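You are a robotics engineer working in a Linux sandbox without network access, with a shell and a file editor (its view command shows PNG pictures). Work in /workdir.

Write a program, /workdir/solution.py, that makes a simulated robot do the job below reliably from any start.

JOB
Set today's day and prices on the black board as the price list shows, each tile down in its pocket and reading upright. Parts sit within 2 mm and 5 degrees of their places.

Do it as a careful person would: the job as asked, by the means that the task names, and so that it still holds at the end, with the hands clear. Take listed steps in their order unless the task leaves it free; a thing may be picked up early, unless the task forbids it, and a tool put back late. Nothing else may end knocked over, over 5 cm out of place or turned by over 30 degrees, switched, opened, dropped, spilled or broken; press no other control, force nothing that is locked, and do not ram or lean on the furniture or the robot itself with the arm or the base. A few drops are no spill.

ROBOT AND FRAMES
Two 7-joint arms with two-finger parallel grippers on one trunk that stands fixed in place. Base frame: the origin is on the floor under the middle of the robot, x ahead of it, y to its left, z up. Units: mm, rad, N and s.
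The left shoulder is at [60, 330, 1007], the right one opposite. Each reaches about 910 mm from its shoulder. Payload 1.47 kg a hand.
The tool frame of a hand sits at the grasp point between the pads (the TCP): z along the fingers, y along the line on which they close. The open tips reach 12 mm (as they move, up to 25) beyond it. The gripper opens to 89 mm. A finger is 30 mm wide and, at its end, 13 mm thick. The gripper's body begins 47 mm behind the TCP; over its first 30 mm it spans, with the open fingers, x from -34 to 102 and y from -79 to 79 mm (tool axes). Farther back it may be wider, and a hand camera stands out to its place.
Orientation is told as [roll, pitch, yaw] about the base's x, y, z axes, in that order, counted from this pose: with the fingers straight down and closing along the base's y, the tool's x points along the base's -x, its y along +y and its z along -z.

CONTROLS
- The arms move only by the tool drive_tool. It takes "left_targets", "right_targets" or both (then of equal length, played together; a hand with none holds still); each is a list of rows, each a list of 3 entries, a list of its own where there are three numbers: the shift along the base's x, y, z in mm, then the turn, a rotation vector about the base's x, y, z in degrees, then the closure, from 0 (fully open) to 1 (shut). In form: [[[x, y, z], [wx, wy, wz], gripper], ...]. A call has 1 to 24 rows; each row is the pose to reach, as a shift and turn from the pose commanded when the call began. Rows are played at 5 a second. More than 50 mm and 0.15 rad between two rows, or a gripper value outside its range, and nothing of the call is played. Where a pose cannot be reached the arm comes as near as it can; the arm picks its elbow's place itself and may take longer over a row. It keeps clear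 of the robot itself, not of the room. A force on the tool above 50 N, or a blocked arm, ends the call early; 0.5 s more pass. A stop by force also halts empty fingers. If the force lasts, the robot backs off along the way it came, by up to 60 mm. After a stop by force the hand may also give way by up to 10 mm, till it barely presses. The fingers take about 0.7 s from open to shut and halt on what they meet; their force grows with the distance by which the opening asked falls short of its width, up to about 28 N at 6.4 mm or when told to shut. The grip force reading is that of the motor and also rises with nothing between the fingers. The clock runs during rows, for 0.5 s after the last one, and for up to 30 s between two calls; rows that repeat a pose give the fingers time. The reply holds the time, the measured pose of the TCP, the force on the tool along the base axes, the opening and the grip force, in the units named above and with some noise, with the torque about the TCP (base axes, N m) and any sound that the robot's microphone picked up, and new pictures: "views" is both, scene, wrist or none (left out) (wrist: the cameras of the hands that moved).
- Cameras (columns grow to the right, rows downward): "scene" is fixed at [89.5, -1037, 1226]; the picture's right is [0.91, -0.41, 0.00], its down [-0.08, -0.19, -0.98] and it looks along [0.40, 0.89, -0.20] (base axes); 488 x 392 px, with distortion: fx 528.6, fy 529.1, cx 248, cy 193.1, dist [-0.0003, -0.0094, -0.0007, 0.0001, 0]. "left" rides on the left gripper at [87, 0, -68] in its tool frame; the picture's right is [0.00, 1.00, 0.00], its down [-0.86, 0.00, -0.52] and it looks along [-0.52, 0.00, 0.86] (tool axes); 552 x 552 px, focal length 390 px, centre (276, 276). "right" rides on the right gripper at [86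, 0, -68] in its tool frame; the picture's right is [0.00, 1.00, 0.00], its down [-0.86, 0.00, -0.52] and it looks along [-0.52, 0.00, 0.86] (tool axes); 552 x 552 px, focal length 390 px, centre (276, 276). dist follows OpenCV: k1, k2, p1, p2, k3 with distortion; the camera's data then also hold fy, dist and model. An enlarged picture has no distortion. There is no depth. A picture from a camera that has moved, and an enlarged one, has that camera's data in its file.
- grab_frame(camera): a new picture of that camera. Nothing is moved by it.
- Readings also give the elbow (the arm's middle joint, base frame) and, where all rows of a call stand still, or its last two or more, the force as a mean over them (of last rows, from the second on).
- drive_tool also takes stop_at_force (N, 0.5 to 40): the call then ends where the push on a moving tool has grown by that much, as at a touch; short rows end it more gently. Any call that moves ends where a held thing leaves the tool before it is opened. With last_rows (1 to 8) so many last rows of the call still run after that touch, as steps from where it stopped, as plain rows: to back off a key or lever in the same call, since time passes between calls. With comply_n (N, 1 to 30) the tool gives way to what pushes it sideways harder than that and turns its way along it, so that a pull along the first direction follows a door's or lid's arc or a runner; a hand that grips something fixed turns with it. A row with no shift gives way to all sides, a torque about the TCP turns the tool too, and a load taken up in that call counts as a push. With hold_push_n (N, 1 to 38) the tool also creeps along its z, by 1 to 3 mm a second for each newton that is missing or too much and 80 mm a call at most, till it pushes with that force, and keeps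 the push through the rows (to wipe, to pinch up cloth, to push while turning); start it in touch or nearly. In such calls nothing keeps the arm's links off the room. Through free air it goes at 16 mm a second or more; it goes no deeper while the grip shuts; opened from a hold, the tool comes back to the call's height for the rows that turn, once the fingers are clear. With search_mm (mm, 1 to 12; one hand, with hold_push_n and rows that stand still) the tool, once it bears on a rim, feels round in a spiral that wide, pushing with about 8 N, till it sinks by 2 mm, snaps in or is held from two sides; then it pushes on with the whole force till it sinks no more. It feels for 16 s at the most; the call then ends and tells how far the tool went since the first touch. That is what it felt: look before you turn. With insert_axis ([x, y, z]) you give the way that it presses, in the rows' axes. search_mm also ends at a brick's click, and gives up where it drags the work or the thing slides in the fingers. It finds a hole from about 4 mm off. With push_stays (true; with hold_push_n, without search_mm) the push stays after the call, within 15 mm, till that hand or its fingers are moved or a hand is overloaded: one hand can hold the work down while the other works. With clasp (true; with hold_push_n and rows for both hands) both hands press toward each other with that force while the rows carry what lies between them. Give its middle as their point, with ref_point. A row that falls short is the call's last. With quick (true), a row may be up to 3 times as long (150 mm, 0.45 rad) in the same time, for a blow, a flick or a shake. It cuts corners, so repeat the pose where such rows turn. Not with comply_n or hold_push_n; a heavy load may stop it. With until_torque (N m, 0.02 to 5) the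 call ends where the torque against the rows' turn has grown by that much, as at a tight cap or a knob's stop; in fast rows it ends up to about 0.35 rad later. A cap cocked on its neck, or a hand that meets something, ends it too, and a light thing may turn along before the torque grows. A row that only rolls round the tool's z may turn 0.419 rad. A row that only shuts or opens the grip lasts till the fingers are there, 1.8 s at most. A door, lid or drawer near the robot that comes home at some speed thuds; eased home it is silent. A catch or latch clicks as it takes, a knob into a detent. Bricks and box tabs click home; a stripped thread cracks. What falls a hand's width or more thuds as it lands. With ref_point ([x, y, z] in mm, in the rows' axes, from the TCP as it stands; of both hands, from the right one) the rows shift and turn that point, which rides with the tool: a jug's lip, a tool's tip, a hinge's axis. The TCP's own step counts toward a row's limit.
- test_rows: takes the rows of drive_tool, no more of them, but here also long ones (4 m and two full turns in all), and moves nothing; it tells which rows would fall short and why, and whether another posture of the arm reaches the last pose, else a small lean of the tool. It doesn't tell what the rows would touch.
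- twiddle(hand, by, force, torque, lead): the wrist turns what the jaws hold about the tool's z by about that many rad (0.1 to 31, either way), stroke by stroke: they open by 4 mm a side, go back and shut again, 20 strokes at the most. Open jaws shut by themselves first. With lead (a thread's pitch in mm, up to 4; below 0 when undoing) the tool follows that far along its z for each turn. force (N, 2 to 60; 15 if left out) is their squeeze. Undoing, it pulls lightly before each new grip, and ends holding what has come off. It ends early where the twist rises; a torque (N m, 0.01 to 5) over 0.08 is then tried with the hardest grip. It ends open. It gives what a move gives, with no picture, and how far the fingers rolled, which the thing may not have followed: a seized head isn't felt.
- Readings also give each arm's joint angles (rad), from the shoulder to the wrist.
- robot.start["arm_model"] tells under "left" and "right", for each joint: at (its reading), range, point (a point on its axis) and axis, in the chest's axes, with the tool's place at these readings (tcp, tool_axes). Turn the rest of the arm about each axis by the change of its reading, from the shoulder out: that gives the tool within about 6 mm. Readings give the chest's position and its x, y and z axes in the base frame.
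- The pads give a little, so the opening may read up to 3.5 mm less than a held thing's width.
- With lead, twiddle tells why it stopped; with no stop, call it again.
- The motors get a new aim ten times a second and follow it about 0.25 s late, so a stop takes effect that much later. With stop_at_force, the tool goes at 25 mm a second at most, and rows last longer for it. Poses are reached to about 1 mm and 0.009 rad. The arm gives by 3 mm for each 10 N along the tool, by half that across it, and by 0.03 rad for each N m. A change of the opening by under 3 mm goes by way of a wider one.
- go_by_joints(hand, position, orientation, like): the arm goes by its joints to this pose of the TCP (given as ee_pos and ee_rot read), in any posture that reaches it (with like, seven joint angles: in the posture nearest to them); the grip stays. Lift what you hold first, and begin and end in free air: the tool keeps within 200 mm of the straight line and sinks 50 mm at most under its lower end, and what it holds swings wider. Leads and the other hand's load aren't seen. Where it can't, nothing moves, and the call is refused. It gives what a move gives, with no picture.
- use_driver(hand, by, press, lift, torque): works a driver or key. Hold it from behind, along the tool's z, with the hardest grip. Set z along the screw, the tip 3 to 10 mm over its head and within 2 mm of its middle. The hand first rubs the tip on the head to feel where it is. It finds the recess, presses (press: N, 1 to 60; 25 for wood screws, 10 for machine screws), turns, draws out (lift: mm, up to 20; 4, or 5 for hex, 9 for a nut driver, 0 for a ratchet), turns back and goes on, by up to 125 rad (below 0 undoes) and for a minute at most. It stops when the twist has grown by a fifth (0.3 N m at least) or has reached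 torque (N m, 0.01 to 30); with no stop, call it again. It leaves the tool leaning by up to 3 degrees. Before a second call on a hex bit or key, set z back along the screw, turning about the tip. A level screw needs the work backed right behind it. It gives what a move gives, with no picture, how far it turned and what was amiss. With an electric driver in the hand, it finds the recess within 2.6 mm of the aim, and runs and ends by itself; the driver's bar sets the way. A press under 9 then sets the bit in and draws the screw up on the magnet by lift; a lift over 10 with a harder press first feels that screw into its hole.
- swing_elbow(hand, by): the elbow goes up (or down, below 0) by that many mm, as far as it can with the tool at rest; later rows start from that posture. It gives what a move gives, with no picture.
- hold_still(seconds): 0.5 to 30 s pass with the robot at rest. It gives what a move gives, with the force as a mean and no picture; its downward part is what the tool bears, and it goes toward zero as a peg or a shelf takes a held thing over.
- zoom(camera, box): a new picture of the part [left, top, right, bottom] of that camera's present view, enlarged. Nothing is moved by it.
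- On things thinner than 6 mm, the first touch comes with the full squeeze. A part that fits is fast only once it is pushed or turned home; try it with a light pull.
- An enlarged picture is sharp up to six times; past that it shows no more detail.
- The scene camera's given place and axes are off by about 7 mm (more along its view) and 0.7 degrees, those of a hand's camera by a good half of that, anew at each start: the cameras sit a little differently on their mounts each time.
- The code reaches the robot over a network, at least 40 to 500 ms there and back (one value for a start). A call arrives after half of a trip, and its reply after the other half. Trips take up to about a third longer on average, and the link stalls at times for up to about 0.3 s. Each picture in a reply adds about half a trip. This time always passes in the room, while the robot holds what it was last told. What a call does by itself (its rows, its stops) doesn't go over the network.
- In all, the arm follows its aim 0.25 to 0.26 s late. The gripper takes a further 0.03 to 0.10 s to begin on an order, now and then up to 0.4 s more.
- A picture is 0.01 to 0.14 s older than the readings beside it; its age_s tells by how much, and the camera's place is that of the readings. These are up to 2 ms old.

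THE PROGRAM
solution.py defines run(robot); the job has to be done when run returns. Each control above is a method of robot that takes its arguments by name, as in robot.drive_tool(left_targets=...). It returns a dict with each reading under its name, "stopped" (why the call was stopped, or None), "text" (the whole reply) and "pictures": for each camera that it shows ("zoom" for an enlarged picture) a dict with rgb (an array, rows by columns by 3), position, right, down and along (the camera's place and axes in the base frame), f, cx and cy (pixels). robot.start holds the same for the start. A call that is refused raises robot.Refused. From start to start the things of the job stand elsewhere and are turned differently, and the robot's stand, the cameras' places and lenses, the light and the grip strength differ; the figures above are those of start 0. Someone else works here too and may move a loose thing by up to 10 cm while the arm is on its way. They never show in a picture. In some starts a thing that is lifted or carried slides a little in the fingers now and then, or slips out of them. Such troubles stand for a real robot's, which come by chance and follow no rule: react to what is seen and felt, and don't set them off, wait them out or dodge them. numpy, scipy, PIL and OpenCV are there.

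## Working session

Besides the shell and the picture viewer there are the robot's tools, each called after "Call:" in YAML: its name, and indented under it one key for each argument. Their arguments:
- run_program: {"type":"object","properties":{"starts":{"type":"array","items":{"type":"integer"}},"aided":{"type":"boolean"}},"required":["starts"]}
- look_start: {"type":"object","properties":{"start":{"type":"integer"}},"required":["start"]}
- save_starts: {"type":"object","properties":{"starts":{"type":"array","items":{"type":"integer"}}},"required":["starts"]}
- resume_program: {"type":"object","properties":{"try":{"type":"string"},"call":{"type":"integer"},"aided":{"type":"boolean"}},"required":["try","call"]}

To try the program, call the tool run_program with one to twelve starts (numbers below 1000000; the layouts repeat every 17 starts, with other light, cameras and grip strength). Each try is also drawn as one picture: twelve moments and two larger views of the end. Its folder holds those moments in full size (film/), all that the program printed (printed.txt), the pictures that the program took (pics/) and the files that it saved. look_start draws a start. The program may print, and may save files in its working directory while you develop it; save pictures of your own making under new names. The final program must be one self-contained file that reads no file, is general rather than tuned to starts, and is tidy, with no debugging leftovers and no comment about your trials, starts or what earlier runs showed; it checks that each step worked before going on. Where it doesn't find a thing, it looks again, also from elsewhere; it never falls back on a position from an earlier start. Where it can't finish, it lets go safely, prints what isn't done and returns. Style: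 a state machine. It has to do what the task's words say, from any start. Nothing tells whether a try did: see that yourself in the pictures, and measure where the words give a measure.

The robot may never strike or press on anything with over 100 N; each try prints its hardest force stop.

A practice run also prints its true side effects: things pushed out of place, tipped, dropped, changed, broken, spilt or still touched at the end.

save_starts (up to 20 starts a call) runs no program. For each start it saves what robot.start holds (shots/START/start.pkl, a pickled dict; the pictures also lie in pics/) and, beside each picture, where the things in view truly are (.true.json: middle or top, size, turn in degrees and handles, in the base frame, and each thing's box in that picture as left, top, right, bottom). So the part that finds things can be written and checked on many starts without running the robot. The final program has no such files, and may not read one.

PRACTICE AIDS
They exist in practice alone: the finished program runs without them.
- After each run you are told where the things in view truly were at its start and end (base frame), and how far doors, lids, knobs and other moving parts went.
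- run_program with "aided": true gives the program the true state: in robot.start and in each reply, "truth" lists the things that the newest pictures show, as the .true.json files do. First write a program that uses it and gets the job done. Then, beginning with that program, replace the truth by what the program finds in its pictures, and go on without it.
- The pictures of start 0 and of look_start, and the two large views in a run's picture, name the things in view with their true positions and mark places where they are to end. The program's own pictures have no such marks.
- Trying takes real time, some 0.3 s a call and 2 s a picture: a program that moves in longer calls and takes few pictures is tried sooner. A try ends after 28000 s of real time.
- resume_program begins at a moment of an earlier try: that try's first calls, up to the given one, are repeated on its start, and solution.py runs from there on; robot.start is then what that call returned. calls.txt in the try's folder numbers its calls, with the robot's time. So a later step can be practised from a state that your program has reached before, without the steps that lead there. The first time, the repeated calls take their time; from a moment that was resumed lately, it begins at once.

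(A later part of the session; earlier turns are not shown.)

```bash
cd /workdir; cat src/e_job.py; cat src/z_dev.py
```

```text
# ----------------------------------------------------------------------- the state machine

class State(Enum):
    FIND_BOARD = auto()
    READ_LIST = auto()
    CALIBRATE = auto()
    SURVEY = auto()
    PLAN = auto()
    APPROACH = auto()
    INSPECT = auto()
    GRASP = auto()
    CARRY = auto()
    INSERT = auto()
    SET_DOWN = auto()
    RELEASE = auto()
    RECOVER = auto()
    VERIFY = auto()
    FINISH = auto()
    DONE = auto()


class Job:
    """Each state is a method that does one step, checks it and returns the next state."""

    LIMITS = {State.PLAN: 90, State.SURVEY: 6, State.RECOVER: 25, State.VERIFY: 6,
              State.CARRY: 90, State.FIND_BOARD: 6, State.READ_LIST: 3, State.CALIBRATE: 3}

    def __init__(self, robot):
        self.robot = robot
        self.arms = [Arm(robot, name) for name in ("left", "right")]
        self.room = Room()
        self.planner = Planner(self.room, self.arms)
        self.visits = Counter()
        self.arm = None         # the arm at work; the other one is parked
        self.list_view = None
        self.move = None
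        self.in_hand = None     # the carried tile's frame in the tool frame
        self.attempts = 0       # at the pocket, with the present grip
        self.verified = False

    def run(self):
        state = State.FIND_BOARD
        while state is not State.DONE:
            self.visits[state] += 1
            if self.visits[state] > self.LIMITS.get(state, np.inf):
                print(f"Giving up: {state.name} was tried too often.")
                state = State.FINISH
            dbg(self, state.name)  # DEV
            try:
                state = getattr(self, state.name.lower())()
            except Dropped:
                print("The tile slipped out of the fingers.")
                state = State.RECOVER
            except (Stuck, self.robot.Refused) as trouble:
                print(f"{state.name}: {trouble}")
                if self.move:
                    self.move.tile.failed.add(self.move.grip[:4])
                    state = State.RECOVER

    # ---- moving and looking

    @property
    def load(self):
        """Points on the carried tile, in the tool frame."""
        return placed(self.in_hand, tile_points(self.move.tile.kind)) if self.arm.holding else ()

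    def travel(self, goal):
        goals = self.room.route(self.arm, goal, self.load)
        if goals is None:
            raise Stuck(f"no clear way for the {self.arm.name} hand to {np.round(goal)}")
        self.arm.drive(*goals)

    def park(self, arm):
        x, y, z = arm.shoulder + (350, arm.side * 170, 70)
        goal = Pose(x, y, z, np.clip(arm.turn(arm.pose), 30, 330) + arm.bearing(x, y))
        arm.play(arm.path(self.room.route(arm, goal) or [goal]))

    def use(self, arm):
        """Make that arm the one at work, and undo any winding-up of its shoulder joints."""
        if arm is not self.arm:
            self.park(next(other for other in self.arms if other is not arm))
            self.arm = arm
        twist = abs(arm.joints[2])
        if twist > 0.55 and self.room.sheet is not None:
            low, high = self.room.gaps(arm.pose, FULL_OPENING)
            dbg(self, f"untwist {arm.joints} low {low:.0f} high {high:.0f}")  # DEV
            if twist > 1.1 or high < 45:
                self.park(arm)
            elif low < 55:
                arm.rise(55 - low)
            arm.untwist()
            dbg(self, f"     to {arm.joints}")  # DEV

    def nearest_arm(self, point):
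        return min(self.arms, key=lambda arm: np.linalg.norm(point - arm.shoulder))

    def look_at(self, point, turn, distance, leans):
        """A view of the point from that side, with the first lean that the arm can take."""
        arm = self.arm
        self.use(arm)
        for away, lean in itertools.product((distance, 1.3 * distance), leans):
            pose = view_pose(point, turn + arm.bearing(*point[:2]), lean, away)
            if arm.effort(pose) < 3 and self.room.is_free(arm, pose.raised(-15)):
                goals = self.room.route(arm, pose)
                if goals:
                    arm.set_opening(FULL_OPENING)
                    arm.play(arm.path([*goals, pose]))
                    return [arm.look()]
        return []

    def turns(self, turns):
        """The wrist turns in the order that suits the working arm's present one."""
        return sorted(turns, reverse=bool(self.arm.turn(self.arm.pose) > 180))

    def look_around(self, point, distance):
        """Views of a place from several sides, one after the other."""
        self.use(self.nearest_arm(point))
        for turn in self.turns((40, 130, 200, 310)):
            yield from self.look_at(point, turn, distance, (15, 30, 0, 45, -15, 60, -30))

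    # ---- getting to know the place

    def board_views(self):
        if self.visits[State.FIND_BOARD] == 1:
            yield from (View(self.robot.start["pictures"][arm.name], arm) for arm in self.arms)
        for y in (60, -120, 240, -300, 420):
            self.use(self.nearest_arm((0, y, 0)))
            heading = self.arm.bearing(420, y) + self.arm.side * 25
            self.travel(Pose(420, y, self.arm.shoulder[2] + 150, heading))
            yield self.arm.look()

    def find_board(self):
        lines = outline(POCKETS, OUTLINE_EXCESS)
        for view in self.board_views():
            for higher in (0, -30, 30):
                rough = spot_board(view, USUAL_COUNTER + BOARD_THICKNESS + higher)
                board, share, count = fit_outline([view], rough, lines, LEVEL, (8, 5, 2.5))
                if share > 0.75 and count > 110:
                    self.room.board = board
                    return State.READ_LIST
        print("The board was not found.")
        return State.FINISH

    def read_list(self):
        room = self.room
        lines = outline(POCKETS, 0.8, LIST_SCALE)
        point = room.board[:3, 3] + (190, -60, 75)
        for aside, lean in ((0, -45), (0, -52), (70, -38), (-70, -45), (170, -45), (-170, -38)):
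            self.use(self.nearest_arm(point))
            turn = np.clip(-self.arm.bearing(*(point[:2] - (250, 0))) % 360, 30, 330)
            for view in self.look_at(point + (0, aside, 0), turn, 350, (lean,)):
                sheet, share, count = fit_outline([view], spot_list(view, room.board), lines, FREE,
                                                  (8, 5, 2.5), ridge=False)
                dbg(self, f"list {desc(sheet)} {share:.2f} {count}")  # DEV
                if share < 0.75 or count < 130:
                    continue
                point = placed(sheet, lines[0].mean(0))
                corners = view.pixels(placed(sheet, lines[0]))
                low, high = corners.min(0), corners.max(0)
                half = (high - low).max() / 2 + 14
                middle = np.clip((low + high) / 2, half, view.clear.shape[0] - half)
                close = self.arm.look([*(middle - half), *(middle + half)])
                sheet, share, _ = fit_outline([close], sheet, lines, FREE, (2.5, 1.5), ridge=False)
                cells = [(sheet @ frame((LIST_SCALE * x, LIST_SCALE * y, 0)), kind)
                         for x, y, kind in POCKETS]
                if share > 0.85 and all(close.shows(*cell) for cell in cells):
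                    room.sheet, room.wanted, self.list_view = sheet, [], close
                    for face in (Face(close, *cell) for cell in cells):
                        room.wanted.append(next((known for known in room.wanted
                                                 if known.likeness(face) > 0.96), face))
                    dbg(self, f"wanted {[room.wanted.index(face) for face in room.wanted]}")  # DEV
                    return State.CALIBRATE
        print("The price list could not be read.")
        return State.FINISH

    def calibrate(self):
        """Find how the cameras really sit on the hands, from views of the board all round."""
        room, views = self.room, []
        pockets = placed(room.board, (45, -5))
        for arm in sorted(self.arms, key=lambda arm: arm is not self.arm):
            self.use(arm)
            for turn in self.turns((30, 105, 180, 255, 330)):
                leans = {30: (-20, -30, -10, -40), 180: (40, 50, 30, 60)}.get(
                    turn, (0, 10, -10, 20, -20, 30, -30, 45))
                views += self.look_at(pockets, turn, 200, leans)
        lines = outline(POCKETS, OUTLINE_EXCESS)
        sheet_from_camera = relative(self.list_view.camera, room.sheet)
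        board, share, _ = fit_outline(views, room.board, lines, LEVEL, (14, 8, 4, 2, 1.5),
                                      calibrate=self.arms)
        dbg(self, f"calibrated on {len(views)} share {share:.2f} {desc(board)} {[arm.mount.round(2).tolist() for arm in self.arms]}")  # DEV
        if share < 0.7 or {view.arm for view in views} != set(self.arms):
            for arm in self.arms:
                arm.mount = np.zeros(6)
            return State.FIND_BOARD
        room.board, room.sheet = board, self.list_view.camera @ sheet_from_camera
        return State.SURVEY

    def survey(self):
        """Look over the counter; each later survey looks closer, and from new sides."""
        room, again = self.room, self.visits[State.SURVEY] - 1
        stations = [(20, 330, 30, 380), (130, 350, 180, 330), (-30, 340, 200, 370)]
        if again:
            turn = (70 * again) % 300 + 30
            stations = [(ahead, aside, 180 if ahead > 0 else turn, 300)
                        for ahead, way in ((-70, 1), (150, -1)) for aside in (40, 260, 480)[::way]]
        for arm in sorted(self.arms, key=lambda arm: arm is not self.arm):
            self.use(arm)
            views = []
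            for ahead, aside, turn, distance in stations:
                point = room.board[:3, 3] + (ahead, arm.side * aside, 0)
                leans = (30, 45, 55, 15, 0) if 90 < turn < 270 else (0, -15, -30, 15)
                views += self.look_at(point, turn, distance, leans)
            for view in views:
                room.absorb_tray(view)
            for view in views:
                room.absorb(view)
        dbg_tiles(self)  # DEV
        return State.PLAN

    # ---- moving a tile

    def carry_pose(self, pose, tile_frame):
        """The pose, raised so that the tile which it holds there is at carrying height."""
        underside = tile_frame[2, 3] - TILE_THICKNESS
        return pose.raised(max(self.room.board[2, 3] + CARRY_HEIGHT - underside, 12))

    def plan(self):
        self.move = None
        if not self.room.open_pockets():
            return State.VERIFY
        while move := self.planner.next_move(self.arm):
            tile, grip = move.tile, move.grip
            self.use(grip.arm)
            pick, put = grip.pose(tile.frame), grip.pose(move.goal)
            lifted = self.carry_pose(pick, tile.frame)
            there = self.room.route(grip.arm, pick.raised(LOOK_HEIGHT))
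            load = placed(relative(pick.tool, tile.frame), tile_points(tile.kind))
            across = self.room.route(grip.arm, self.carry_pose(put, move.goal), load, lifted)
            dbg(self, f"try {grip.arm.name} a{grip.angle} lean {grip.lean} depth {grip.depth} slack {grip.slack} tile {tile.face and self.room.wanted.index(tile.face)} {desc(tile.frame)} -> pocket {move.pocket} {desc(move.goal)} routes {there and len(there)} {across and len(across)}")  # DEV
            if there and across and grip.arm.can_follow(
                    grip.arm.path([*there, pick, lifted, *across, put])):
                self.move = move
                return State.APPROACH
            tile.failed.add(grip[:4])
        return State.SURVEY

    def hover_over_tile(self):
        tile, grip = self.move.tile, self.move.grip
        if grip.arm is not self.arm:
            self.use(grip.arm)
        self.arm.set_opening(grip.width + grip.slack)
        self.travel(grip.pose(tile.frame).raised(LOOK_HEIGHT))

    def still_as_planned(self, before, face):
        tile, grip = self.move.tile, self.move.grip
        offset = relative(before, tile.frame)
        return (tile.face is face and np.hypot(*offset[:2, 3]) < 8 and abs(yaw_of(offset)) < 8
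                and self.planner.cost(grip, tile.frame, tile) < np.inf)

    def approach(self):
        """Go over the tile and make sure that it is the right one and still lies there."""
        tile = self.move.tile
        before, face = tile.frame, tile.face
        self.hover_over_tile()
        if tile not in self.room.absorb(self.arm.look()):
            return State.INSPECT
        dbg(self, f"close {desc(tile.frame)} misfit {tile.misfit:.3f} was {desc(before)}")  # DEV
        return State.GRASP if self.still_as_planned(before, face) else State.PLAN

    def inspect(self):
        """The tile was not made out from above: look at its place from other sides."""
        tile = self.move.tile
        before, face = tile.frame, tile.face
        for view in self.look_around(before[:3, 3], 240):
            if tile in self.room.absorb(view):
                if not self.still_as_planned(before, face):
                    return State.PLAN
                self.hover_over_tile()
                return State.GRASP
            if tile not in self.room.tiles:
                break
        self.room.tiles = [other for other in self.room.tiles if other is not tile]
        dbg_tiles(self)  # DEV
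        return State.PLAN

    def grasp(self):
        arm, tile, grip = self.arm, self.move.tile, self.move.grip
        pose = grip.pose(tile.frame)
        if arm.lower(pose, grip.depth + 3):
            print("The fingers met something on their way down.")
            dbg(self, f"touch {arm.pose.z - pose.z:.1f} above")  # DEV
            tile.failed.add((grip.angle % 180, grip.depth))
            arm.rise(LOOK_HEIGHT)
            return State.INSPECT
        arm.work_fingers(0)
        least = grip.width if grip.angle % 90 == 0 else min(tile.kind.size)
        if not least - 3.5 < arm.opening < grip.width + 3.5:
            print(f"The fingers closed to {arm.opening} mm, not on the tile's sides.")
            tile.failed.add(grip[:4])
            arm.work_fingers(max(arm.opening, grip.width) + grip.slack)
            arm.rise(LOOK_HEIGHT)
            return State.INSPECT
        arm.holding, self.attempts = True, 0
        self.in_hand = relative(arm.tool, frame(tile.frame[:3, 3], yaw_of(tile.frame)))
        self.in_hand = between_pads(self.in_hand, grip)
        self.room.tiles.remove(tile)
        arm.drive(self.carry_pose(pose, tile.frame))
        return State.CARRY

    def pose_for(self, goal):
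        """The pose that puts the carried tile at the goal."""
        return Pose.of(goal @ np.linalg.inv(self.in_hand))

    def measure_in_hand(self, view):
        """Find how the tile now sits between the pads, if its face can be made out."""
        face, into_tile = self.move.tile.face, self.in_hand[:3, :3]
        if face is None or self.move.grip.angle % 90:
            return
        freedoms = np.array([[*into_tile[0], 0, 0, 0], [*into_tile[2], 0, 0, 0],
                             [0, 0, 0, *into_tile[1]], [*into_tile[1], 0, 0, 0]])
        best = (STILL_THERE, None)
        for slid in itertools.product((0, -7, 7), (0, 5), (0, -18, 18)):
            guess = view.tool @ nudged(self.in_hand, slid @ freedoms[:3])
            best = min(best, face.align(view, guess, freedoms, (8, 8, 15, 1), (2.5, 1.4, 0.6)),
                       key=lambda fit: fit[0])
            if best[0] < 2 * SAME_FACE:
                break
        if best[1] is not None:
            dbg(self, f"in hand misfit {best[0]:.3f} change {relative(view.tool, best[1])[:3, 3] - self.in_hand[:3, 3]} pitch {tilt_of(relative(self.in_hand, relative(view.tool, best[1]))):.1f}")  # DEV
            self.in_hand = between_pads(relative(view.tool, best[1]), self.move.grip)
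        else: dbg(self, "in hand NOT SEEN")  # DEV

    def measure_pocket(self, view):
        """The seat as this view shows it, or None if the board is not where it was."""
        room, pocket = self.room, self.move.pocket
        view.hide(view.tool @ self.in_hand, np.add(tile_box(self.move.tile.kind), (-1.5, 1.5)))
        for tile in room.tiles:
            view.hide(tile.frame, np.add(tile_box(tile.kind), (-1, 1)))
        empty = [POCKETS[index] for index in room.open_pockets()]
        board, share, count = fit_outline([view], room.board, outline(empty, OUTLINE_EXCESS),
                                          SHIFTS[:2], (3, 1.5))
        dbg(self, f"board share {share:.2f} n {count} shift {relative(room.board, board)[:2, 3]}")  # DEV
        if share > 0.6 and count >= 10:
            return board @ relative(room.board, room.seat(pocket))
        return room.seat(pocket)

    def carry(self):
        """Bring the tile over its goal, then measure both in one picture."""
        arm, move = self.arm, self.move
        self.travel(self.carry_pose(self.pose_for(move.goal), move.goal))
        view = arm.look()
        self.measure_in_hand(view)
        if move.pocket is None:
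            return State.SET_DOWN
        self.move = move._replace(goal=self.measure_pocket(view))
        pose = self.pose_for(self.move.goal)
        if arm.effort(pose) == np.inf or min(self.room.gaps(pose, move.grip.width)) < -1:
            print("The tile sits too awkwardly in the fingers for its pocket.")
            return State.RECOVER
        return State.INSERT

    def underside(self):
        """The height of the carried tile's underside above the board."""
        return (self.arm.tool @ self.in_hand)[2, 3] - TILE_THICKNESS - self.room.board[2, 3]

    def insert(self):
        arm, seat = self.arm, self.move.goal
        pose = self.pose_for(seat)
        self.attempts += 1
        touched = arm.lower(pose.raised(-1.5), POCKET_DEPTH + 4.5)
        dbg(self, f"lowered touched {touched} underside {self.underside():.1f} off {arm.tool[:2, 3] - pose[:2]}")  # DEV
        if touched and -5 < self.underside() < 3:
            arm.feel_in(3)
            dbg(self, f"searched underside {self.underside():.1f} off {arm.tool[:2, 3] - pose[:2]}")  # DEV
        if self.underside() < -5:
            return State.RELEASE
        arm.rise(CARRY_HEIGHT - self.underside())
        return State.CARRY if self.attempts < 3 else State.RECOVER

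    def set_down(self):
        touched = self.arm.lower(self.pose_for(self.move.goal).raised(-4), 8)
        dbg(self, f"set down touched {touched} underside {self.underside():.1f}")  # DEV
        return State.RELEASE

    def release(self):
        """Open, withdraw and see how the tile lies."""
        arm, move, tile = self.arm, self.move, self.move.tile
        tile.frame, tile.grain, tile.failed = move.goal, np.inf, set()
        self.room.tiles.append(tile)
        arm.work_fingers(arm.opening + (10 if move.pocket is None else SEAT_SLACK))
        arm.rise(LOOK_HEIGHT)
        seen = tile in self.room.absorb(arm.look())  # DEV
        dbg(self, f"released seen {seen} {desc(relative(move.goal, tile.frame))} misfit {tile.misfit:.3f}")  # DEV
        return State.PLAN

    def recover(self):
        """After a slip or a blocked move: get clear and see what lies below."""
        arm = self.arm
        if arm.holding:
            spots = [spot for spot in self.planner.spots(self.move.tile)
                     if arm.effort(self.pose_for(spot)) < np.inf]
            spot = min(spots, key=lambda spot: abs(arm.turn(self.pose_for(spot)) - arm.turn(arm.pose)))
            self.move = self.move._replace(goal=spot, pocket=None)
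            return State.CARRY
        below = np.array([*arm.tool[:2, 3], self.room.counter + TILE_THICKNESS])
        arm.rise(max(self.room.board[2, 3] + 90 - arm.pose.z, 10))
        for view in itertools.islice(self.look_around(below, 240), 3):
            self.room.absorb(view)
        dbg_tiles(self)  # DEV
        return State.PLAN

    def verify(self):
        """See every tile in its pocket, in new pictures."""
        room = self.room
        for tile in room.tiles:
            tile.grain = np.inf
        for view in self.look_around(placed(room.board, (45, 0)), 215):
            room.absorb(view)
            dbg(self, "verify " + " | ".join(f"{p} {relative(room.seat(p), t.frame)[:3, 3]} {t.grain:.1f}" for p in range(10) for t in room.on_pocket(p)))  # DEV
            if all(any(tile.grain < 0.8 and room.sits_in(tile, pocket) for tile in room.tiles)
                   for pocket in range(len(POCKETS))):
                self.verified = True
                return State.FINISH
        return State.PLAN

    def finish(self):
        for arm in self.arms:
            self.park(arm)
        if self.verified:
            print("The day and all prices are set.")
        else:
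            print("Not done:", self.room.wanted and self.room.open_pockets())
        return State.DONE


def run(robot):
    Job(robot).run()


def desc(m):
    return f"({m[0,3]:.1f} {m[1,3]:.1f} {m[2,3]:.1f} y{yaw_of(m):.1f} t{tilt_of(m):.1f})"
def dbg(job, text):
    import time
    print(f"[{CLOCK[0]} t{CLOCK[1]:.0f} cpu{time.process_time():.0f}] {text}")
def dbg_tiles(job):
    for t in job.room.tiles:
        dbg(job, f"   tile {job.room.wanted.index(t.face) if t.face else None} {desc(t.frame)} misfit {t.misfit:.3f} grain {t.grain:.2f}")
    for t in job.room.trays:
        dbg(job, f"   tray {desc(t)}")
CLOCK = [0, 0.0]
class Tap:
    def __init__(s, robot):
        s.r, s.start, s.Refused, s.log = robot, robot.start, robot.Refused, [("start", {}, robot.start)]
    def __getattr__(s, name):
        def call(**kw):
            rep = getattr(s.r, name)(**kw)
            CLOCK[0] += 1; CLOCK[1] = rep.get("time", CLOCK[1])
            s.log.append((name, kw, rep))
            odd = [l for l in rep["text"].split("\n") if any(w in l for w in ("stopped", "short", "sound", "thud", "click", "heard")) and "changed by as much" not in l and "sank and bears" not in l]
            if odd: print("      !", CLOCK[0], name, odd)
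            return rep
        return call
_run = run
def run(robot):
    import pickle
    np.set_printoptions(suppress=True, precision=2, linewidth=200)
    tap = Tap(robot)
    try:
        _run(tap)
    finally:
        for _, _, rep in tap.log:
            for p in rep.get("pictures", {}).values():
                p["rgb"] = cv2.imencode(".png", np.asarray(p["rgb"]))[1]
        pickle.dump(tap.log, open("log.pkl", "wb"))
```

Call:
run_program:
  starts: [1,2,3,4]
  aided: true

```text
start 1: the program ran to its end; ended at 521 s after 195 calls; force stops 0; side effects: none; picture: runs/010_start1/film.png
truly, at the start (base frame, mm): black price board middle [661.0, -32.0, 849.0], turned -94.0 degrees; tuesday tile middle [685.0, 378.0, 853.0], turned -176.0 degrees; number one tile middle [622.0, 298.0, 853.0], turned 179.0 degrees; number four tile middle [770.0, -420.0, 853.0], turned -173.0 degrees; number five tile middle [679.0, -324.0, 853.0], turned -137.0 degrees; number two tile middle [782.0, 176.0, 853.0], turned 175.0 degrees; number three tile middle [558.0, -487.0, 849.0], turned 53.0 degrees; number seven tile middle [690.0, 229.0, 853.0], turned 82.0 degrees; number two tile middle [761.0, -334.0, 853.0], turned -81.0 degrees; number five tile middle [540.0, 278.0, 849.0], turned 0.0 degrees; number four tile middle [755.0, -272.0, 853.0], turned 6.0 degrees; number eight tile middle [615.0, 201.0, 853.0], turned -6.0 degrees
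truly, at the end (base frame, mm): black price board middle [661.0, -32.0, 849.0], turned -94.0 degrees; number one tile middle [692.0, -32.0, 861.0], turned -95.0 degrees; number four tile middle [687.0, -80.0, 861.0], turned -94.0 degrees; number five tile middle [683.0, -127.0, 861.0], turned -94.0 degrees; number two tile middle [579.0, -23.0, 861.0], turned -94.0 degrees; number three tile middle [631.0, -76.0, 861.0], turned -95.0 degrees; number seven tile middle [628.0, -122.0, 861.0], turned -94.0 degrees; number two tile middle [636.0, -28.0, 861.0], turned -94.0 degrees; number five tile middle [576.0, -71.0, 861.0], turned -94.0 degrees; number four tile middle [572.0, -118.0, 861.0], turned -94.0 degrees; friday tile middle [620.0, -347.0, 853.0], turned -79.0 degrees; grey parts tray middle [692.0, -345.0, 846.0], turned -90.0 degrees; number eight tile middle [615.0, 201.0, 853.0], turned -6.0 degrees; green parts tray middle [692.0, 275.0, 846.0], turned -90.0 degrees

[153 t410 cpu37] try left a270 lean 35 depth 8.5 slack 12.0 tile 0 (684.5 377.9 862.6 y-176.5 t0.0) -> pocket 0 (741.6 -116.3 870.6 y-94.2 t0.0) routes 1 1
[154 t410 cpu37] APPROACH
[156 t416 cpu37] close (684.3 378.2 862.6 y-176.2 t0.0) misfit 0.022 was (684.5 377.9 862.6 y-176.5 t0.0)
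[156 t416 cpu37] GRASP
[159 t427 cpu37] CARRY
[161 t431 cpu38] in hand misfit 0.159 change [-0.42  0.49  0.  ] pitch 1.6
[161 t431 cpu38] board share 0.00 n 0 shift [-0.  0.]
[161 t431 cpu38] INSERT
[162 t437 cpu38] lowered touched False underside -6.7 off [0.38 0.25]
[162 t437 cpu38] RELEASE
[165 t440 cpu38] released seen True (-0.1 0.2 0.0 y-0.0 t0.0) misfit 0.021
[165 t440 cpu38] PLAN
[165 t440 cpu42] untwist [0.894, 1.107, -0.639, 0.757, 0.295, 0.871, 0.513] low 79 high 110
[166 t447 cpu42]      to [0.658, 1.042, -0.028, 0.744, -0.363, 0.887, 0.744]
[166 t447 cpu42] try left a180 lean 0 depth 13.0 slack 12.0 tile 3 (539.6 277.3 858.6 y0.1 t0.0) -> pocket None (588.5 73.4 877.6 y-94.2 t0.0) routes 1 1
[167 t447 cpu42] APPROACH
[169 t452 cpu42] close (539.4 277.6 858.6 y-0.1 t0.0) misfit 0.010 was (539.6 277.3 858.6 y0.1 t0.0)
[169 t452 cpu42] GRASP
[172 t462 cpu42] CARRY
[174 t467 cpu42] in hand misfit 0.053 change [0.2  0.75 0.94] pitch 0.6
[174 t467 cpu42] SET_DOWN
[175 t471 cpu42] set down touched True underside -0.5
[175 t471 cpu42] RELEASE
[178 t475 cpu42] released seen True (0.6 -0.3 0.0 y0.3 t0.0) misfit 0.009
[178 t475 cpu42] PLAN
[178 t475 cpu43] try left a270 lean 0 depth 8.5 slack 12.0 tile 3 (588.2 72.8 877.6 y-93.9 t0.0) -> pocket 8 (575.5 -71.1 870.6 y-94.2 t0.0) routes 1 1
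[179 t475 cpu43] APPROACH
[181 t481 cpu43] close (588.3 72.8 877.6 y-94.2 t0.0) misfit 0.013 was (588.2 72.8 877.6 y-93.9 t0.0)
[181 t481 cpu43] GRASP
[184 t491 cpu43] CARRY
[186 t493 cpu43] in hand misfit 0.014 change [ 0.03  0.03 -0.58] pitch 0.7
[186 t493 cpu43] board share 1.00 n 9 shift [-0.5  0.2]
[186 t493 cpu43] INSERT
[187 t498 cpu43] lowered touched False underside -6.4 off [ 0.6  -0.09]
[187 t498 cpu43] RELEASE
[190 t502 cpu43] released seen True (-0.2 0.6 0.0 y-0.3 t0.0) misfit 0.010
[190 t502 cpu43] PLAN
[190 t502 cpu43] VERIFY
[193 t514 cpu44] verify 0 [-0.33  0.62  0.  ] 0.6 | 1 [-0.2   0.58  0.  ] 0.5 | 2 [ 0.86 -0.13  0.  ] 0.5 | 3 [ 0.45 -0.46  0.  ] 0.6 | 4 [-0.3   0.37  0.  ] 0.4 | 5 [ 0.75 -0.53  0.  ] 0.5 | 6 [0.3  0.14 0.  ] 0.5 | 7 [-0.24 -0.44  0.  ] 0.4 | 8 [0.34 0.37 0.  ] 0.4 | 9 [ 0.98 -0.5   0.  ] 0.4
[193 t514 cpu44] FINISH
The day and all prices are set.

start 2: the program ran to its end; ended at 528 s after 228 calls; force stops 0; side effects: none; picture: runs/010_start2/film.png
truly, at the start (base frame, mm): black price board middle [597.0, 28.0, 849.0], turned 88.0 degrees; number one tile middle [548.0, 510.0, 849.0], turned -21.0 degrees; number four tile middle [815.0, -292.0, 849.0], turned 86.0 degrees; number five tile middle [481.0, -423.0, 849.0], turned 143.0 degrees; number two tile middle [742.0, 385.0, 853.0], turned -13.0 degrees; number three tile middle [686.0, -199.0, 853.0], turned 81.0 degrees; number seven tile middle [618.0, 262.0, 853.0], turned 40.0 degrees; number two tile middle [882.0, -289.0, 849.0], turned -164.0 degrees; number five tile middle [602.0, 353.0, 853.0], turned 65.0 degrees; number four tile middle [702.0, -401.0, 853.0], turned 75.0 degrees; number eight tile middle [565.0, 251.0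, 853.0], turned -6.0 degrees; friday tile middle [562.0, -302.0, 853.0], turned -79.0 degrees; green parts tray middle [642.0, 325.0, 846.0], turned -90.0 degrees; grey parts tray middle [634.0, -299.0, 846.0], turned -90.0 degrees; number six tile middle [633.0, -345.0, 853.0], turned -80.0 degrees
truly, at the end (base frame, mm): black price board middle [597.0, 28.0, 849.0], turned 88.0 degrees; tuesday tile middle [514.0, 109.0, 861.0], turned 88.0 degrees; number one tile middle [566.0, 27.0, 861.0], turned 88.0 degrees; number four tile middle [682.0, 116.0, 861.0], turned 88.0 degrees; number five tile middle [570.0, 120.0, 861.0], turned 87.0 degrees; number two tile middle [623.0, 24.0, 861.0], turned 88.0 degrees; number three tile middle [625.0, 72.0, 861.0], turned 88.0 degrees; number seven tile middle [627.0, 118.0, 861.0], turned 88.0 degrees; number two tile middle [679.0, 22.0, 861.0], turned 88.0 degrees; number five tile middle [680.0, 69.0, 861.0], turned 88.0 degrees; number four tile middle [568.0, 73.0, 861.0], turned 88.0 degrees; friday tile middle [563.0, -302.0, 853.0], turned -78.0 degrees; number six tile middle [633.0, -345.0, 853.0], turned -79.0 degrees; number eight tile middle [565.0, 251.0, 853.0], turned -6.0 degrees; green parts tray middle [642.0, 325.0, 846.0], turned -90.0 degrees; grey parts tray middle [635.0, -299.0, 846.0], turned -89.0 degrees
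 misfit 0.013 change [ 1.51 -0.17 -0.85] pitch 0.3
[192 t441 cpu51] board share 0.83 n 19 shift [0.3  0.07]
[192 t441 cpu51] INSERT
[193 t446 cpu51] lowered touched False underside -6.0 off [ 0.54 -0.42]
[193 t446 cpu51] RELEASE
[196 t450 cpu51] released seen True (-0.4 0.0 0.0 y-0.5 t0.0) misfit 0.005
[196 t450 cpu51] PLAN
[197 t457 cpu53] try right a90 lean 40 depth 13.0 slack 12.0 tile 2 (814.3 -292.1 858.3 y85.9 t0.0) -> pocket None (582.2 -72.4 877.3 y87.7 t0.0) routes 1 1
      ! 198 test_rows ['right hand would fall short: row 11, 12, 13, 14, 15, 16, 17 (row 11: the arm is stretched; short by 33.0 mm and 0.122 rad; another posture of the arm reaches the last pose)']
[198 t457 cpu56] try right a90 lean 45 depth 13.0 slack 12.0 tile 2 (814.3 -292.1 858.3 y85.9 t0.0) -> pocket None (582.2 -72.4 877.3 y87.7 t0.0) routes 1 1
[199 t457 cpu56] APPROACH
[201 t465 cpu56] close (813.8 -292.1 858.3 y85.9 t0.0) misfit 0.006 was (814.3 -292.1 858.3 y85.9 t0.0)
[201 t465 cpu56] GRASP
[204 t474 cpu56] CARRY
[206 t477 cpu57] in hand misfit 0.166 change [0.18 0.55 0.14] pitch 1.1
[206 t477 cpu57] SET_DOWN
[207 t482 cpu57] set down touched True underside 0.3
[207 t482 cpu57] RELEASE
[210 t485 cpu57] released seen True (-0.1 -0.2 0.0 y0.3 t0.0) misfit 0.011
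[210 t485 cpu57] PLAN
[211 t490 cpu57] try left a90 lean 0 depth 8.5 slack 12.0 tile 2 (582.3 -72.6 877.3 y88.0 t0.0) -> pocket 9 (682.2 115.8 870.3 y87.7 t0.0) routes 1 1
[212 t490 cpu57] APPROACH
[214 t495 cpu58] close (582.6 -72.0 877.3 y87.9 t0.0) misfit 0.008 was (582.3 -72.6 877.3 y88.0 t0.0)
[214 t495 cpu58] GRASP
[217 t504 cpu58] CARRY
[219 t506 cpu58] in hand misfit 0.015 change [ 1.89 -0.06 -0.7 ] pitch 0.7
[219 t506 cpu58] board share 1.00 n 7 shift [ 0.2  -0.04]
[219 t506 cpu58] INSERT
[220 t511 cpu58] lowered touched False underside -6.3 off [ 0.31 -0.05]
[220 t511 cpu58] RELEASE
[223 t514 cpu58] released seen True (-0.1 0.6 0.0 y-0.3 t0.0) misfit 0.009
[223 t514 cpu58] PLAN
[223 t514 cpu58] VERIFY
[223 t514 cpu58] untwist [-0.059, 0.826, 0.707, 1.082, -0.501, 1.408, 0.52] low 82 high 67
[224 t517 cpu58]      to [0.321, 0.719, 0.016, 1.101, -0.007, 1.337, 0.293]
[226 t522 cpu59] verify 0 [ 0.48 -0.5   0.  ] 0.5 | 1 [0.33 0.43 0.  ] 0.5 | 2 [-0.19  0.48  0.  ] 0.5 | 3 [-0.2  0.3  0. ] 0.5 | 4 [-0.14 -0.38  0.  ] 0.6 | 5 [0.61 0.14 0.  ] 0.5 | 6 [-0.34  0.07  0.  ] 0.5 | 7 [0.   0.08 0.  ] 0.6 | 8 [-0.42  0.41  0.  ] 0.5 | 9 [-0.23  0.45  0.  ] 0.5
[226 t522 cpu59] FINISH
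The day and all prices are set.

start 3: the program ran to its end; ended at 506 s after 201 calls; force stops 0; side effects: none; picture: runs/010_start3/film.png
truly, at the start (base frame, mm): black price board middle [591.0, 36.0, 849.0], turned -90.0 degrees; tuesday tile middle [643.0, 420.0, 853.0], turned -84.0 degrees; number one tile middle [628.0, 275.0, 853.0], turned -93.0 degrees; number four tile middle [724.0, -332.0, 853.0], turned 2.0 degrees; number five tile middle [477.0, -345.0, 849.0], turned 164.0 degrees; number two tile middle [816.0, 395.0, 849.0], turned -76.0 degrees; number three tile middle [607.0, -424.0, 849.0], turned -124.0 degrees; number seven tile middle [476.0, 397.0, 849.0], turned 7.0 degrees; number two tile middle [748.0, -186.0, 853.0], turned -161.0 degrees; number five tile middle [702.0, 465.0, 853.0], turned -122.0 degrees; number four tile middle [557.0, -334.0, 853.0], turned -24.0 degrees; number eight tile middle [565.0, 301.0, 853.0], turned -6.0 degrees; friday tile middle [570.0, -247.0, 853.0], turned -79.0 degrees
truly, at the end (base frame, mm): black price board middle [591.0, 36.0, 849.0], turned -90.0 degrees; tuesday tile middle [679.0, -41.0, 861.0], turned -90.0 degrees; number one tile middle [622.0, 39.0, 861.0], turned -89.0 degrees; number four tile middle [509.0, -55.0, 861.0], turned -90.0 degrees; number five tile middle [621.0, -56.0, 861.0], turned -90.0 degrees; number two tile middle [510.0, 38.0, 861.0], turned -89.0 degrees; number three tile middle [565.0, -8.0, 861.0], turned -90.0 degrees; number seven tile middle [565.0, -55.0, 861.0], turned -90.0 degrees; number two tile middle [566.0, 38.0, 861.0], turned -90.0 degrees; number five tile middle [510.0, -8.0, 861.0], turned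 -90.0 degrees; number four tile middle [621.0, -9.0, 861.0], turned -90.0 degrees; number eight tile middle [565.0, 301.0, 853.0], turned -6.0 degrees; green parts tray middle [642.0, 375.0, 846.0], turned -90.0 degrees; friday tile middle [570.0, -247.0, 853.0], turned -79.0 degrees; number six tile middle [640.0, -291.0, 853.0], turned -80.0 degrees; number zero tile middle [717.0, 333.0, 853.0], turned -75.0 degrees
n 0 depth 8.5 slack 12.0 tile 3 (702.4 465.5 862.3 y-122.5 t0.0) -> pocket 8 (509.4 -8.0 870.3 y-89.9 t0.0) routes 1 1
[152 t372 cpu47] APPROACH
[156 t386 cpu47] close (702.0 465.6 862.3 y-122.6 t0.0) misfit 0.005 was (702.4 465.5 862.3 y-122.5 t0.0)
[156 t386 cpu47] GRASP
[159 t394 cpu47] CARRY
[163 t405 cpu47] in hand misfit 0.025 change [-0.27  0.72  1.52] pitch 0.5
[163 t405 cpu47] board share 0.91 n 30 shift [ 0.12 -1.15]
[163 t405 cpu47] INSERT
[164 t410 cpu47] lowered touched True underside -3.3 off [ 0.96 -0.24]
[165 t427 cpu47] searched underside -8.3 off [ 1.66 -0.34]
[165 t427 cpu47] RELEASE
[168 t430 cpu48] released seen True (-0.5 1.0 0.0 y-0.3 t0.0) misfit 0.005
[168 t430 cpu48] PLAN
[168 t430 cpu48] try left a270 lean 15 depth 8.5 slack 12.0 tile 0 (643.0 420.6 862.3 y-84.2 t0.0) -> pocket 0 (678.5 -40.9 870.3 y-89.9 t0.0) routes 1 1
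[169 t430 cpu48] APPROACH
[172 t439 cpu48] close (643.0 420.6 862.3 y-84.2 t0.0) misfit 0.011 was (643.0 420.6 862.3 y-84.2 t0.0)
[172 t439 cpu48] GRASP
[175 t447 cpu48] CARRY
[177 t450 cpu49] in hand misfit 0.064 change [-0.06 -0.64  0.23] pitch 1.1
[177 t450 cpu49] board share 0.71 n 5 shift [-0.15 -0.  ]
[177 t450 cpu49] INSERT
[178 t455 cpu49] lowered touched False underside -7.0 off [ 0.06 -0.14]
[178 t455 cpu49] RELEASE
[181 t458 cpu49] released seen True (0.0 0.3 0.0 y-0.4 t0.0) misfit 0.012
[181 t458 cpu49] PLAN
[181 t458 cpu49] try left a90 lean -20 depth 8.5 slack 12.0 tile 4 (816.3 394.8 858.3 y-75.7 t0.0) -> pocket 7 (509.4 39.0 870.3 y-89.9 t0.0) routes 2 1
[182 t458 cpu49] APPROACH
[185 t468 cpu50] close (814.7 395.1 858.3 y-76.1 t0.0) misfit 0.010 was (816.3 394.8 858.3 y-75.7 t0.0)
[185 t468 cpu50] GRASP
[188 t476 cpu50] CARRY
[190 t480 cpu50] in hand misfit 0.151 change [-0.74  0.42 -0.71] pitch 0.8
[190 t480 cpu50] board share 1.00 n 11 shift [-0.    0.18]
[190 t480 cpu50] INSERT
[191 t484 cpu50] lowered touched True underside -0.4 off [-0.66 -0.15]
[192 t487 cpu50] searched underside -6.1 off [-1.26 -0.45]
[192 t487 cpu50] RELEASE
[195 t489 cpu50] released seen True (0.1 0.1 0.0 y0.1 t0.0) misfit 0.013
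[195 t489 cpu50] PLAN
[195 t489 cpu50] VERIFY
[199 t500 cpu51] verify 0 [-0.02  0.45  0.  ] 0.6 | 1 [-0.1   0.38  0.  ] 0.5 | 2 [ 0.38 -0.36  0.  ] 0.6 | 3 [ 0.79 -0.48  0.  ] 0.6 | 4 [0.7  0.34 0.  ] 0.5 | 5 [-0.32 -0.    0.  ] 0.5 | 6 [-0.32 -0.2   0.  ] 0.5 | 7 [0.03 0.44 0.  ] 0.5 | 8 [-0.44  0.07  0.  ] 0.5 | 9 [-0.31 -0.48  0.  ] 0.5
[199 t500 cpu51] FINISH
The day and all prices are set.

start 4: the program ran to its end; ended at 643 s after 235 calls; force stops 0; side effects: none; picture: runs/010_start4/film.png
truly, at the start (base frame, mm): black price board middle [669.0, 63.0, 849.0], turned 96.0 degrees; tuesday tile middle [673.0, 555.0, 849.0], turned -62.0 degrees; number one tile middle [678.0, 417.0, 853.0], turned -90.0 degrees; number four tile middle [915.0, -328.0, 849.0], turned -104.0 degrees; number five tile middle [645.0, -178.0, 853.0], turned 68.0 degrees; number two tile middle [856.0, 412.0, 849.0], turned -39.0 degrees; number three tile middle [533.0, -182.0, 849.0], turned -76.0 degrees; number seven tile middle [701.0, 295.0, 853.0], turned 78.0 degrees; number two tile middle [777.0, -267.0, 853.0], turned -120.0 degrees; number five tile middle [544.0, 394.0, 849.0], turned 2.0 degrees; number four tile middle [668.0, -348.0, 853.0], turned 88.0 degrees
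truly, at the end (base frame, mm): black price board middle [669.0, 63.0, 849.0], turned 96.0 degrees; tuesday tile middle [573.0, 130.0, 861.0], turned 96.0 degrees; number one tile middle [639.0, 57.0, 861.0], turned 96.0 degrees; number four tile middle [740.0, 163.0, 861.0], turned 96.0 degrees; number five tile middle [745.0, 116.0, 861.0], turned 96.0 degrees; number two tile middle [751.0, 70.0, 861.0], turned 96.0 degrees; number three tile middle [689.0, 111.0, 861.0], turned 96.0 degrees; number seven tile middle [685.0, 156.0, 861.0], turned 96.0 degrees; number two tile middle [694.0, 63.0, 861.0], turned 96.0 degrees; number five tile middle [628.0, 151.0, 861.0], turned 96.0 degrees; number four tile middle [633.0, 104.0, 861.0], turned 96.0 degrees; number eight tile middle [615.0, 301.0, 853.0], turned -6.0 degrees; green parts tray middle [692.0, 375.0, 846.0], turned -90.0 degrees; friday tile middle [620.0, -247.0, 853.0], turned -79.0 degrees; number six tile middle [690.0, -291.0, 853.0], turned -80.0 degrees; grey parts tray middle [692.0, -245.0, 846.0], turned -90.0 degrees
) misfit 0.027 grain 0.47
[201 t551 cpu45]    tile 4 (750.2 69.4 870.1 y96.6 t0.0) misfit 0.015 grain 0.45
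[201 t551 cpu45]    tile None (654.1 156.9 877.1 y-83.9 t0.0) misfit 0.445 grain 0.60
[201 t551 cpu45]    tray (692.9 -246.3 852.1 y90.0 t0.0)
[201 t551 cpu45]    tray (692.8 372.7 852.1 y90.0 t0.0)
[201 t551 cpu45] PLAN
[202 t558 cpu46] try right a270 lean 45 depth 13.0 slack 12.0 tile 2 (913.9 -328.8 858.1 y-104.3 t0.0) -> pocket None (665.0 -8.8 877.1 y6.3 t0.0) routes 1 1
[203 t558 cpu46] APPROACH
[205 t563 cpu47] close (913.2 -329.0 858.1 y-104.5 t0.0) misfit 0.015 was (913.9 -328.8 858.1 y-104.3 t0.0)
[205 t563 cpu47] GRASP
[208 t572 cpu47] CARRY
[210 t577 cpu47] in hand misfit 0.044 change [-0.55 -1.37  0.02] pitch 1.6
[210 t577 cpu47] SET_DOWN
[211 t582 cpu47] set down touched True underside 0.2
[211 t582 cpu47] RELEASE
[214 t586 cpu47] released seen True (-1.8 -0.4 0.0 y-0.5 t0.0) misfit 0.015
[214 t586 cpu47] PLAN
[215 t591 cpu47] try left a90 lean 10 depth 8.5 slack 12.0 tile 2 (663.3 -9.4 877.1 y5.8 t0.0) -> pocket 9 (739.2 162.4 870.1 y96.3 t0.0) routes 1 1
[216 t591 cpu47] APPROACH
[219 t599 cpu48] close (664.0 -8.7 877.1 y5.9 t0.0) misfit 0.009 was (663.3 -9.4 877.1 y5.8 t0.0)
[219 t599 cpu48] GRASP
[222 t609 cpu48] CARRY
[224 t613 cpu48] in hand misfit 0.034 change [-2.03  0.26 -0.01] pitch 0.1
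[224 t613 cpu48] board share 1.00 n 7 shift [ 0.15 -0.12]
[224 t613 cpu48] INSERT
[225 t618 cpu48] lowered touched True underside -5.4 off [-0.32  0.21]
[225 t618 cpu48] RELEASE
[228 t622 cpu48] released seen True (0.1 0.2 0.0 y-0.3 t0.0) misfit 0.012
[228 t622 cpu48] PLAN
[228 t622 cpu48] VERIFY
[230 t628 cpu49] verify 0 [-0.25  0.08  0.  ] inf | 1 [-0.43 -0.1   0.  ] 0.6 | 2 [-0.31  0.39  0.  ] 0.5 | 3 [0.1  0.25 0.  ] 0.5 | 4 [-0.5   0.44  0.  ] 0.6 | 5 [0.6  0.26 0.  ] 0.5 | 6 [-0.55 -0.13  0.  ] 0.5 | 7 [ 0.34 -0.79  0.  ] 0.6 | 8 [-0.7  0.3  0. ] 0.6 | 9 [0.03 0.36 0.  ] 0.5
[230 t628 cpu49] untwist [0.695, 0.614, -0.56, 1.25, 0.319, 1.361, 2.061] low 123 high 166
[231 t630 cpu49]      to [0.335, 0.559, -0.017, 1.251, 0.012, 1.333, 2.224]
[233 t636 cpu50] verify 0 [-0.18  0.48  0.  ] 0.6 | 1 [-0.15 -0.04  0.  ] 0.5 | 2 [-0.05  0.38  0.  ] 0.5 | 3 [0.1  0.25 0.  ] 0.5 | 4 [-0.19  0.44  0.  ] 0.5 | 5 [0.84 0.22 0.  ] 0.5 | 6 [-0.55 -0.13  0.  ] 0.5 | 6 [ -6.9  -27.34   7.  ] 0.5 | 7 [ 0.67 -0.78  0.  ] 0.5 | 8 [-0.44  0.21  0.  ] 0.5 | 9 [0.23 0.21 0.  ] 0.5 | 9 [-6.9  28.66  7.  ] 0.5
[233 t636 cpu50] FINISH
The day and all prices are set.
```

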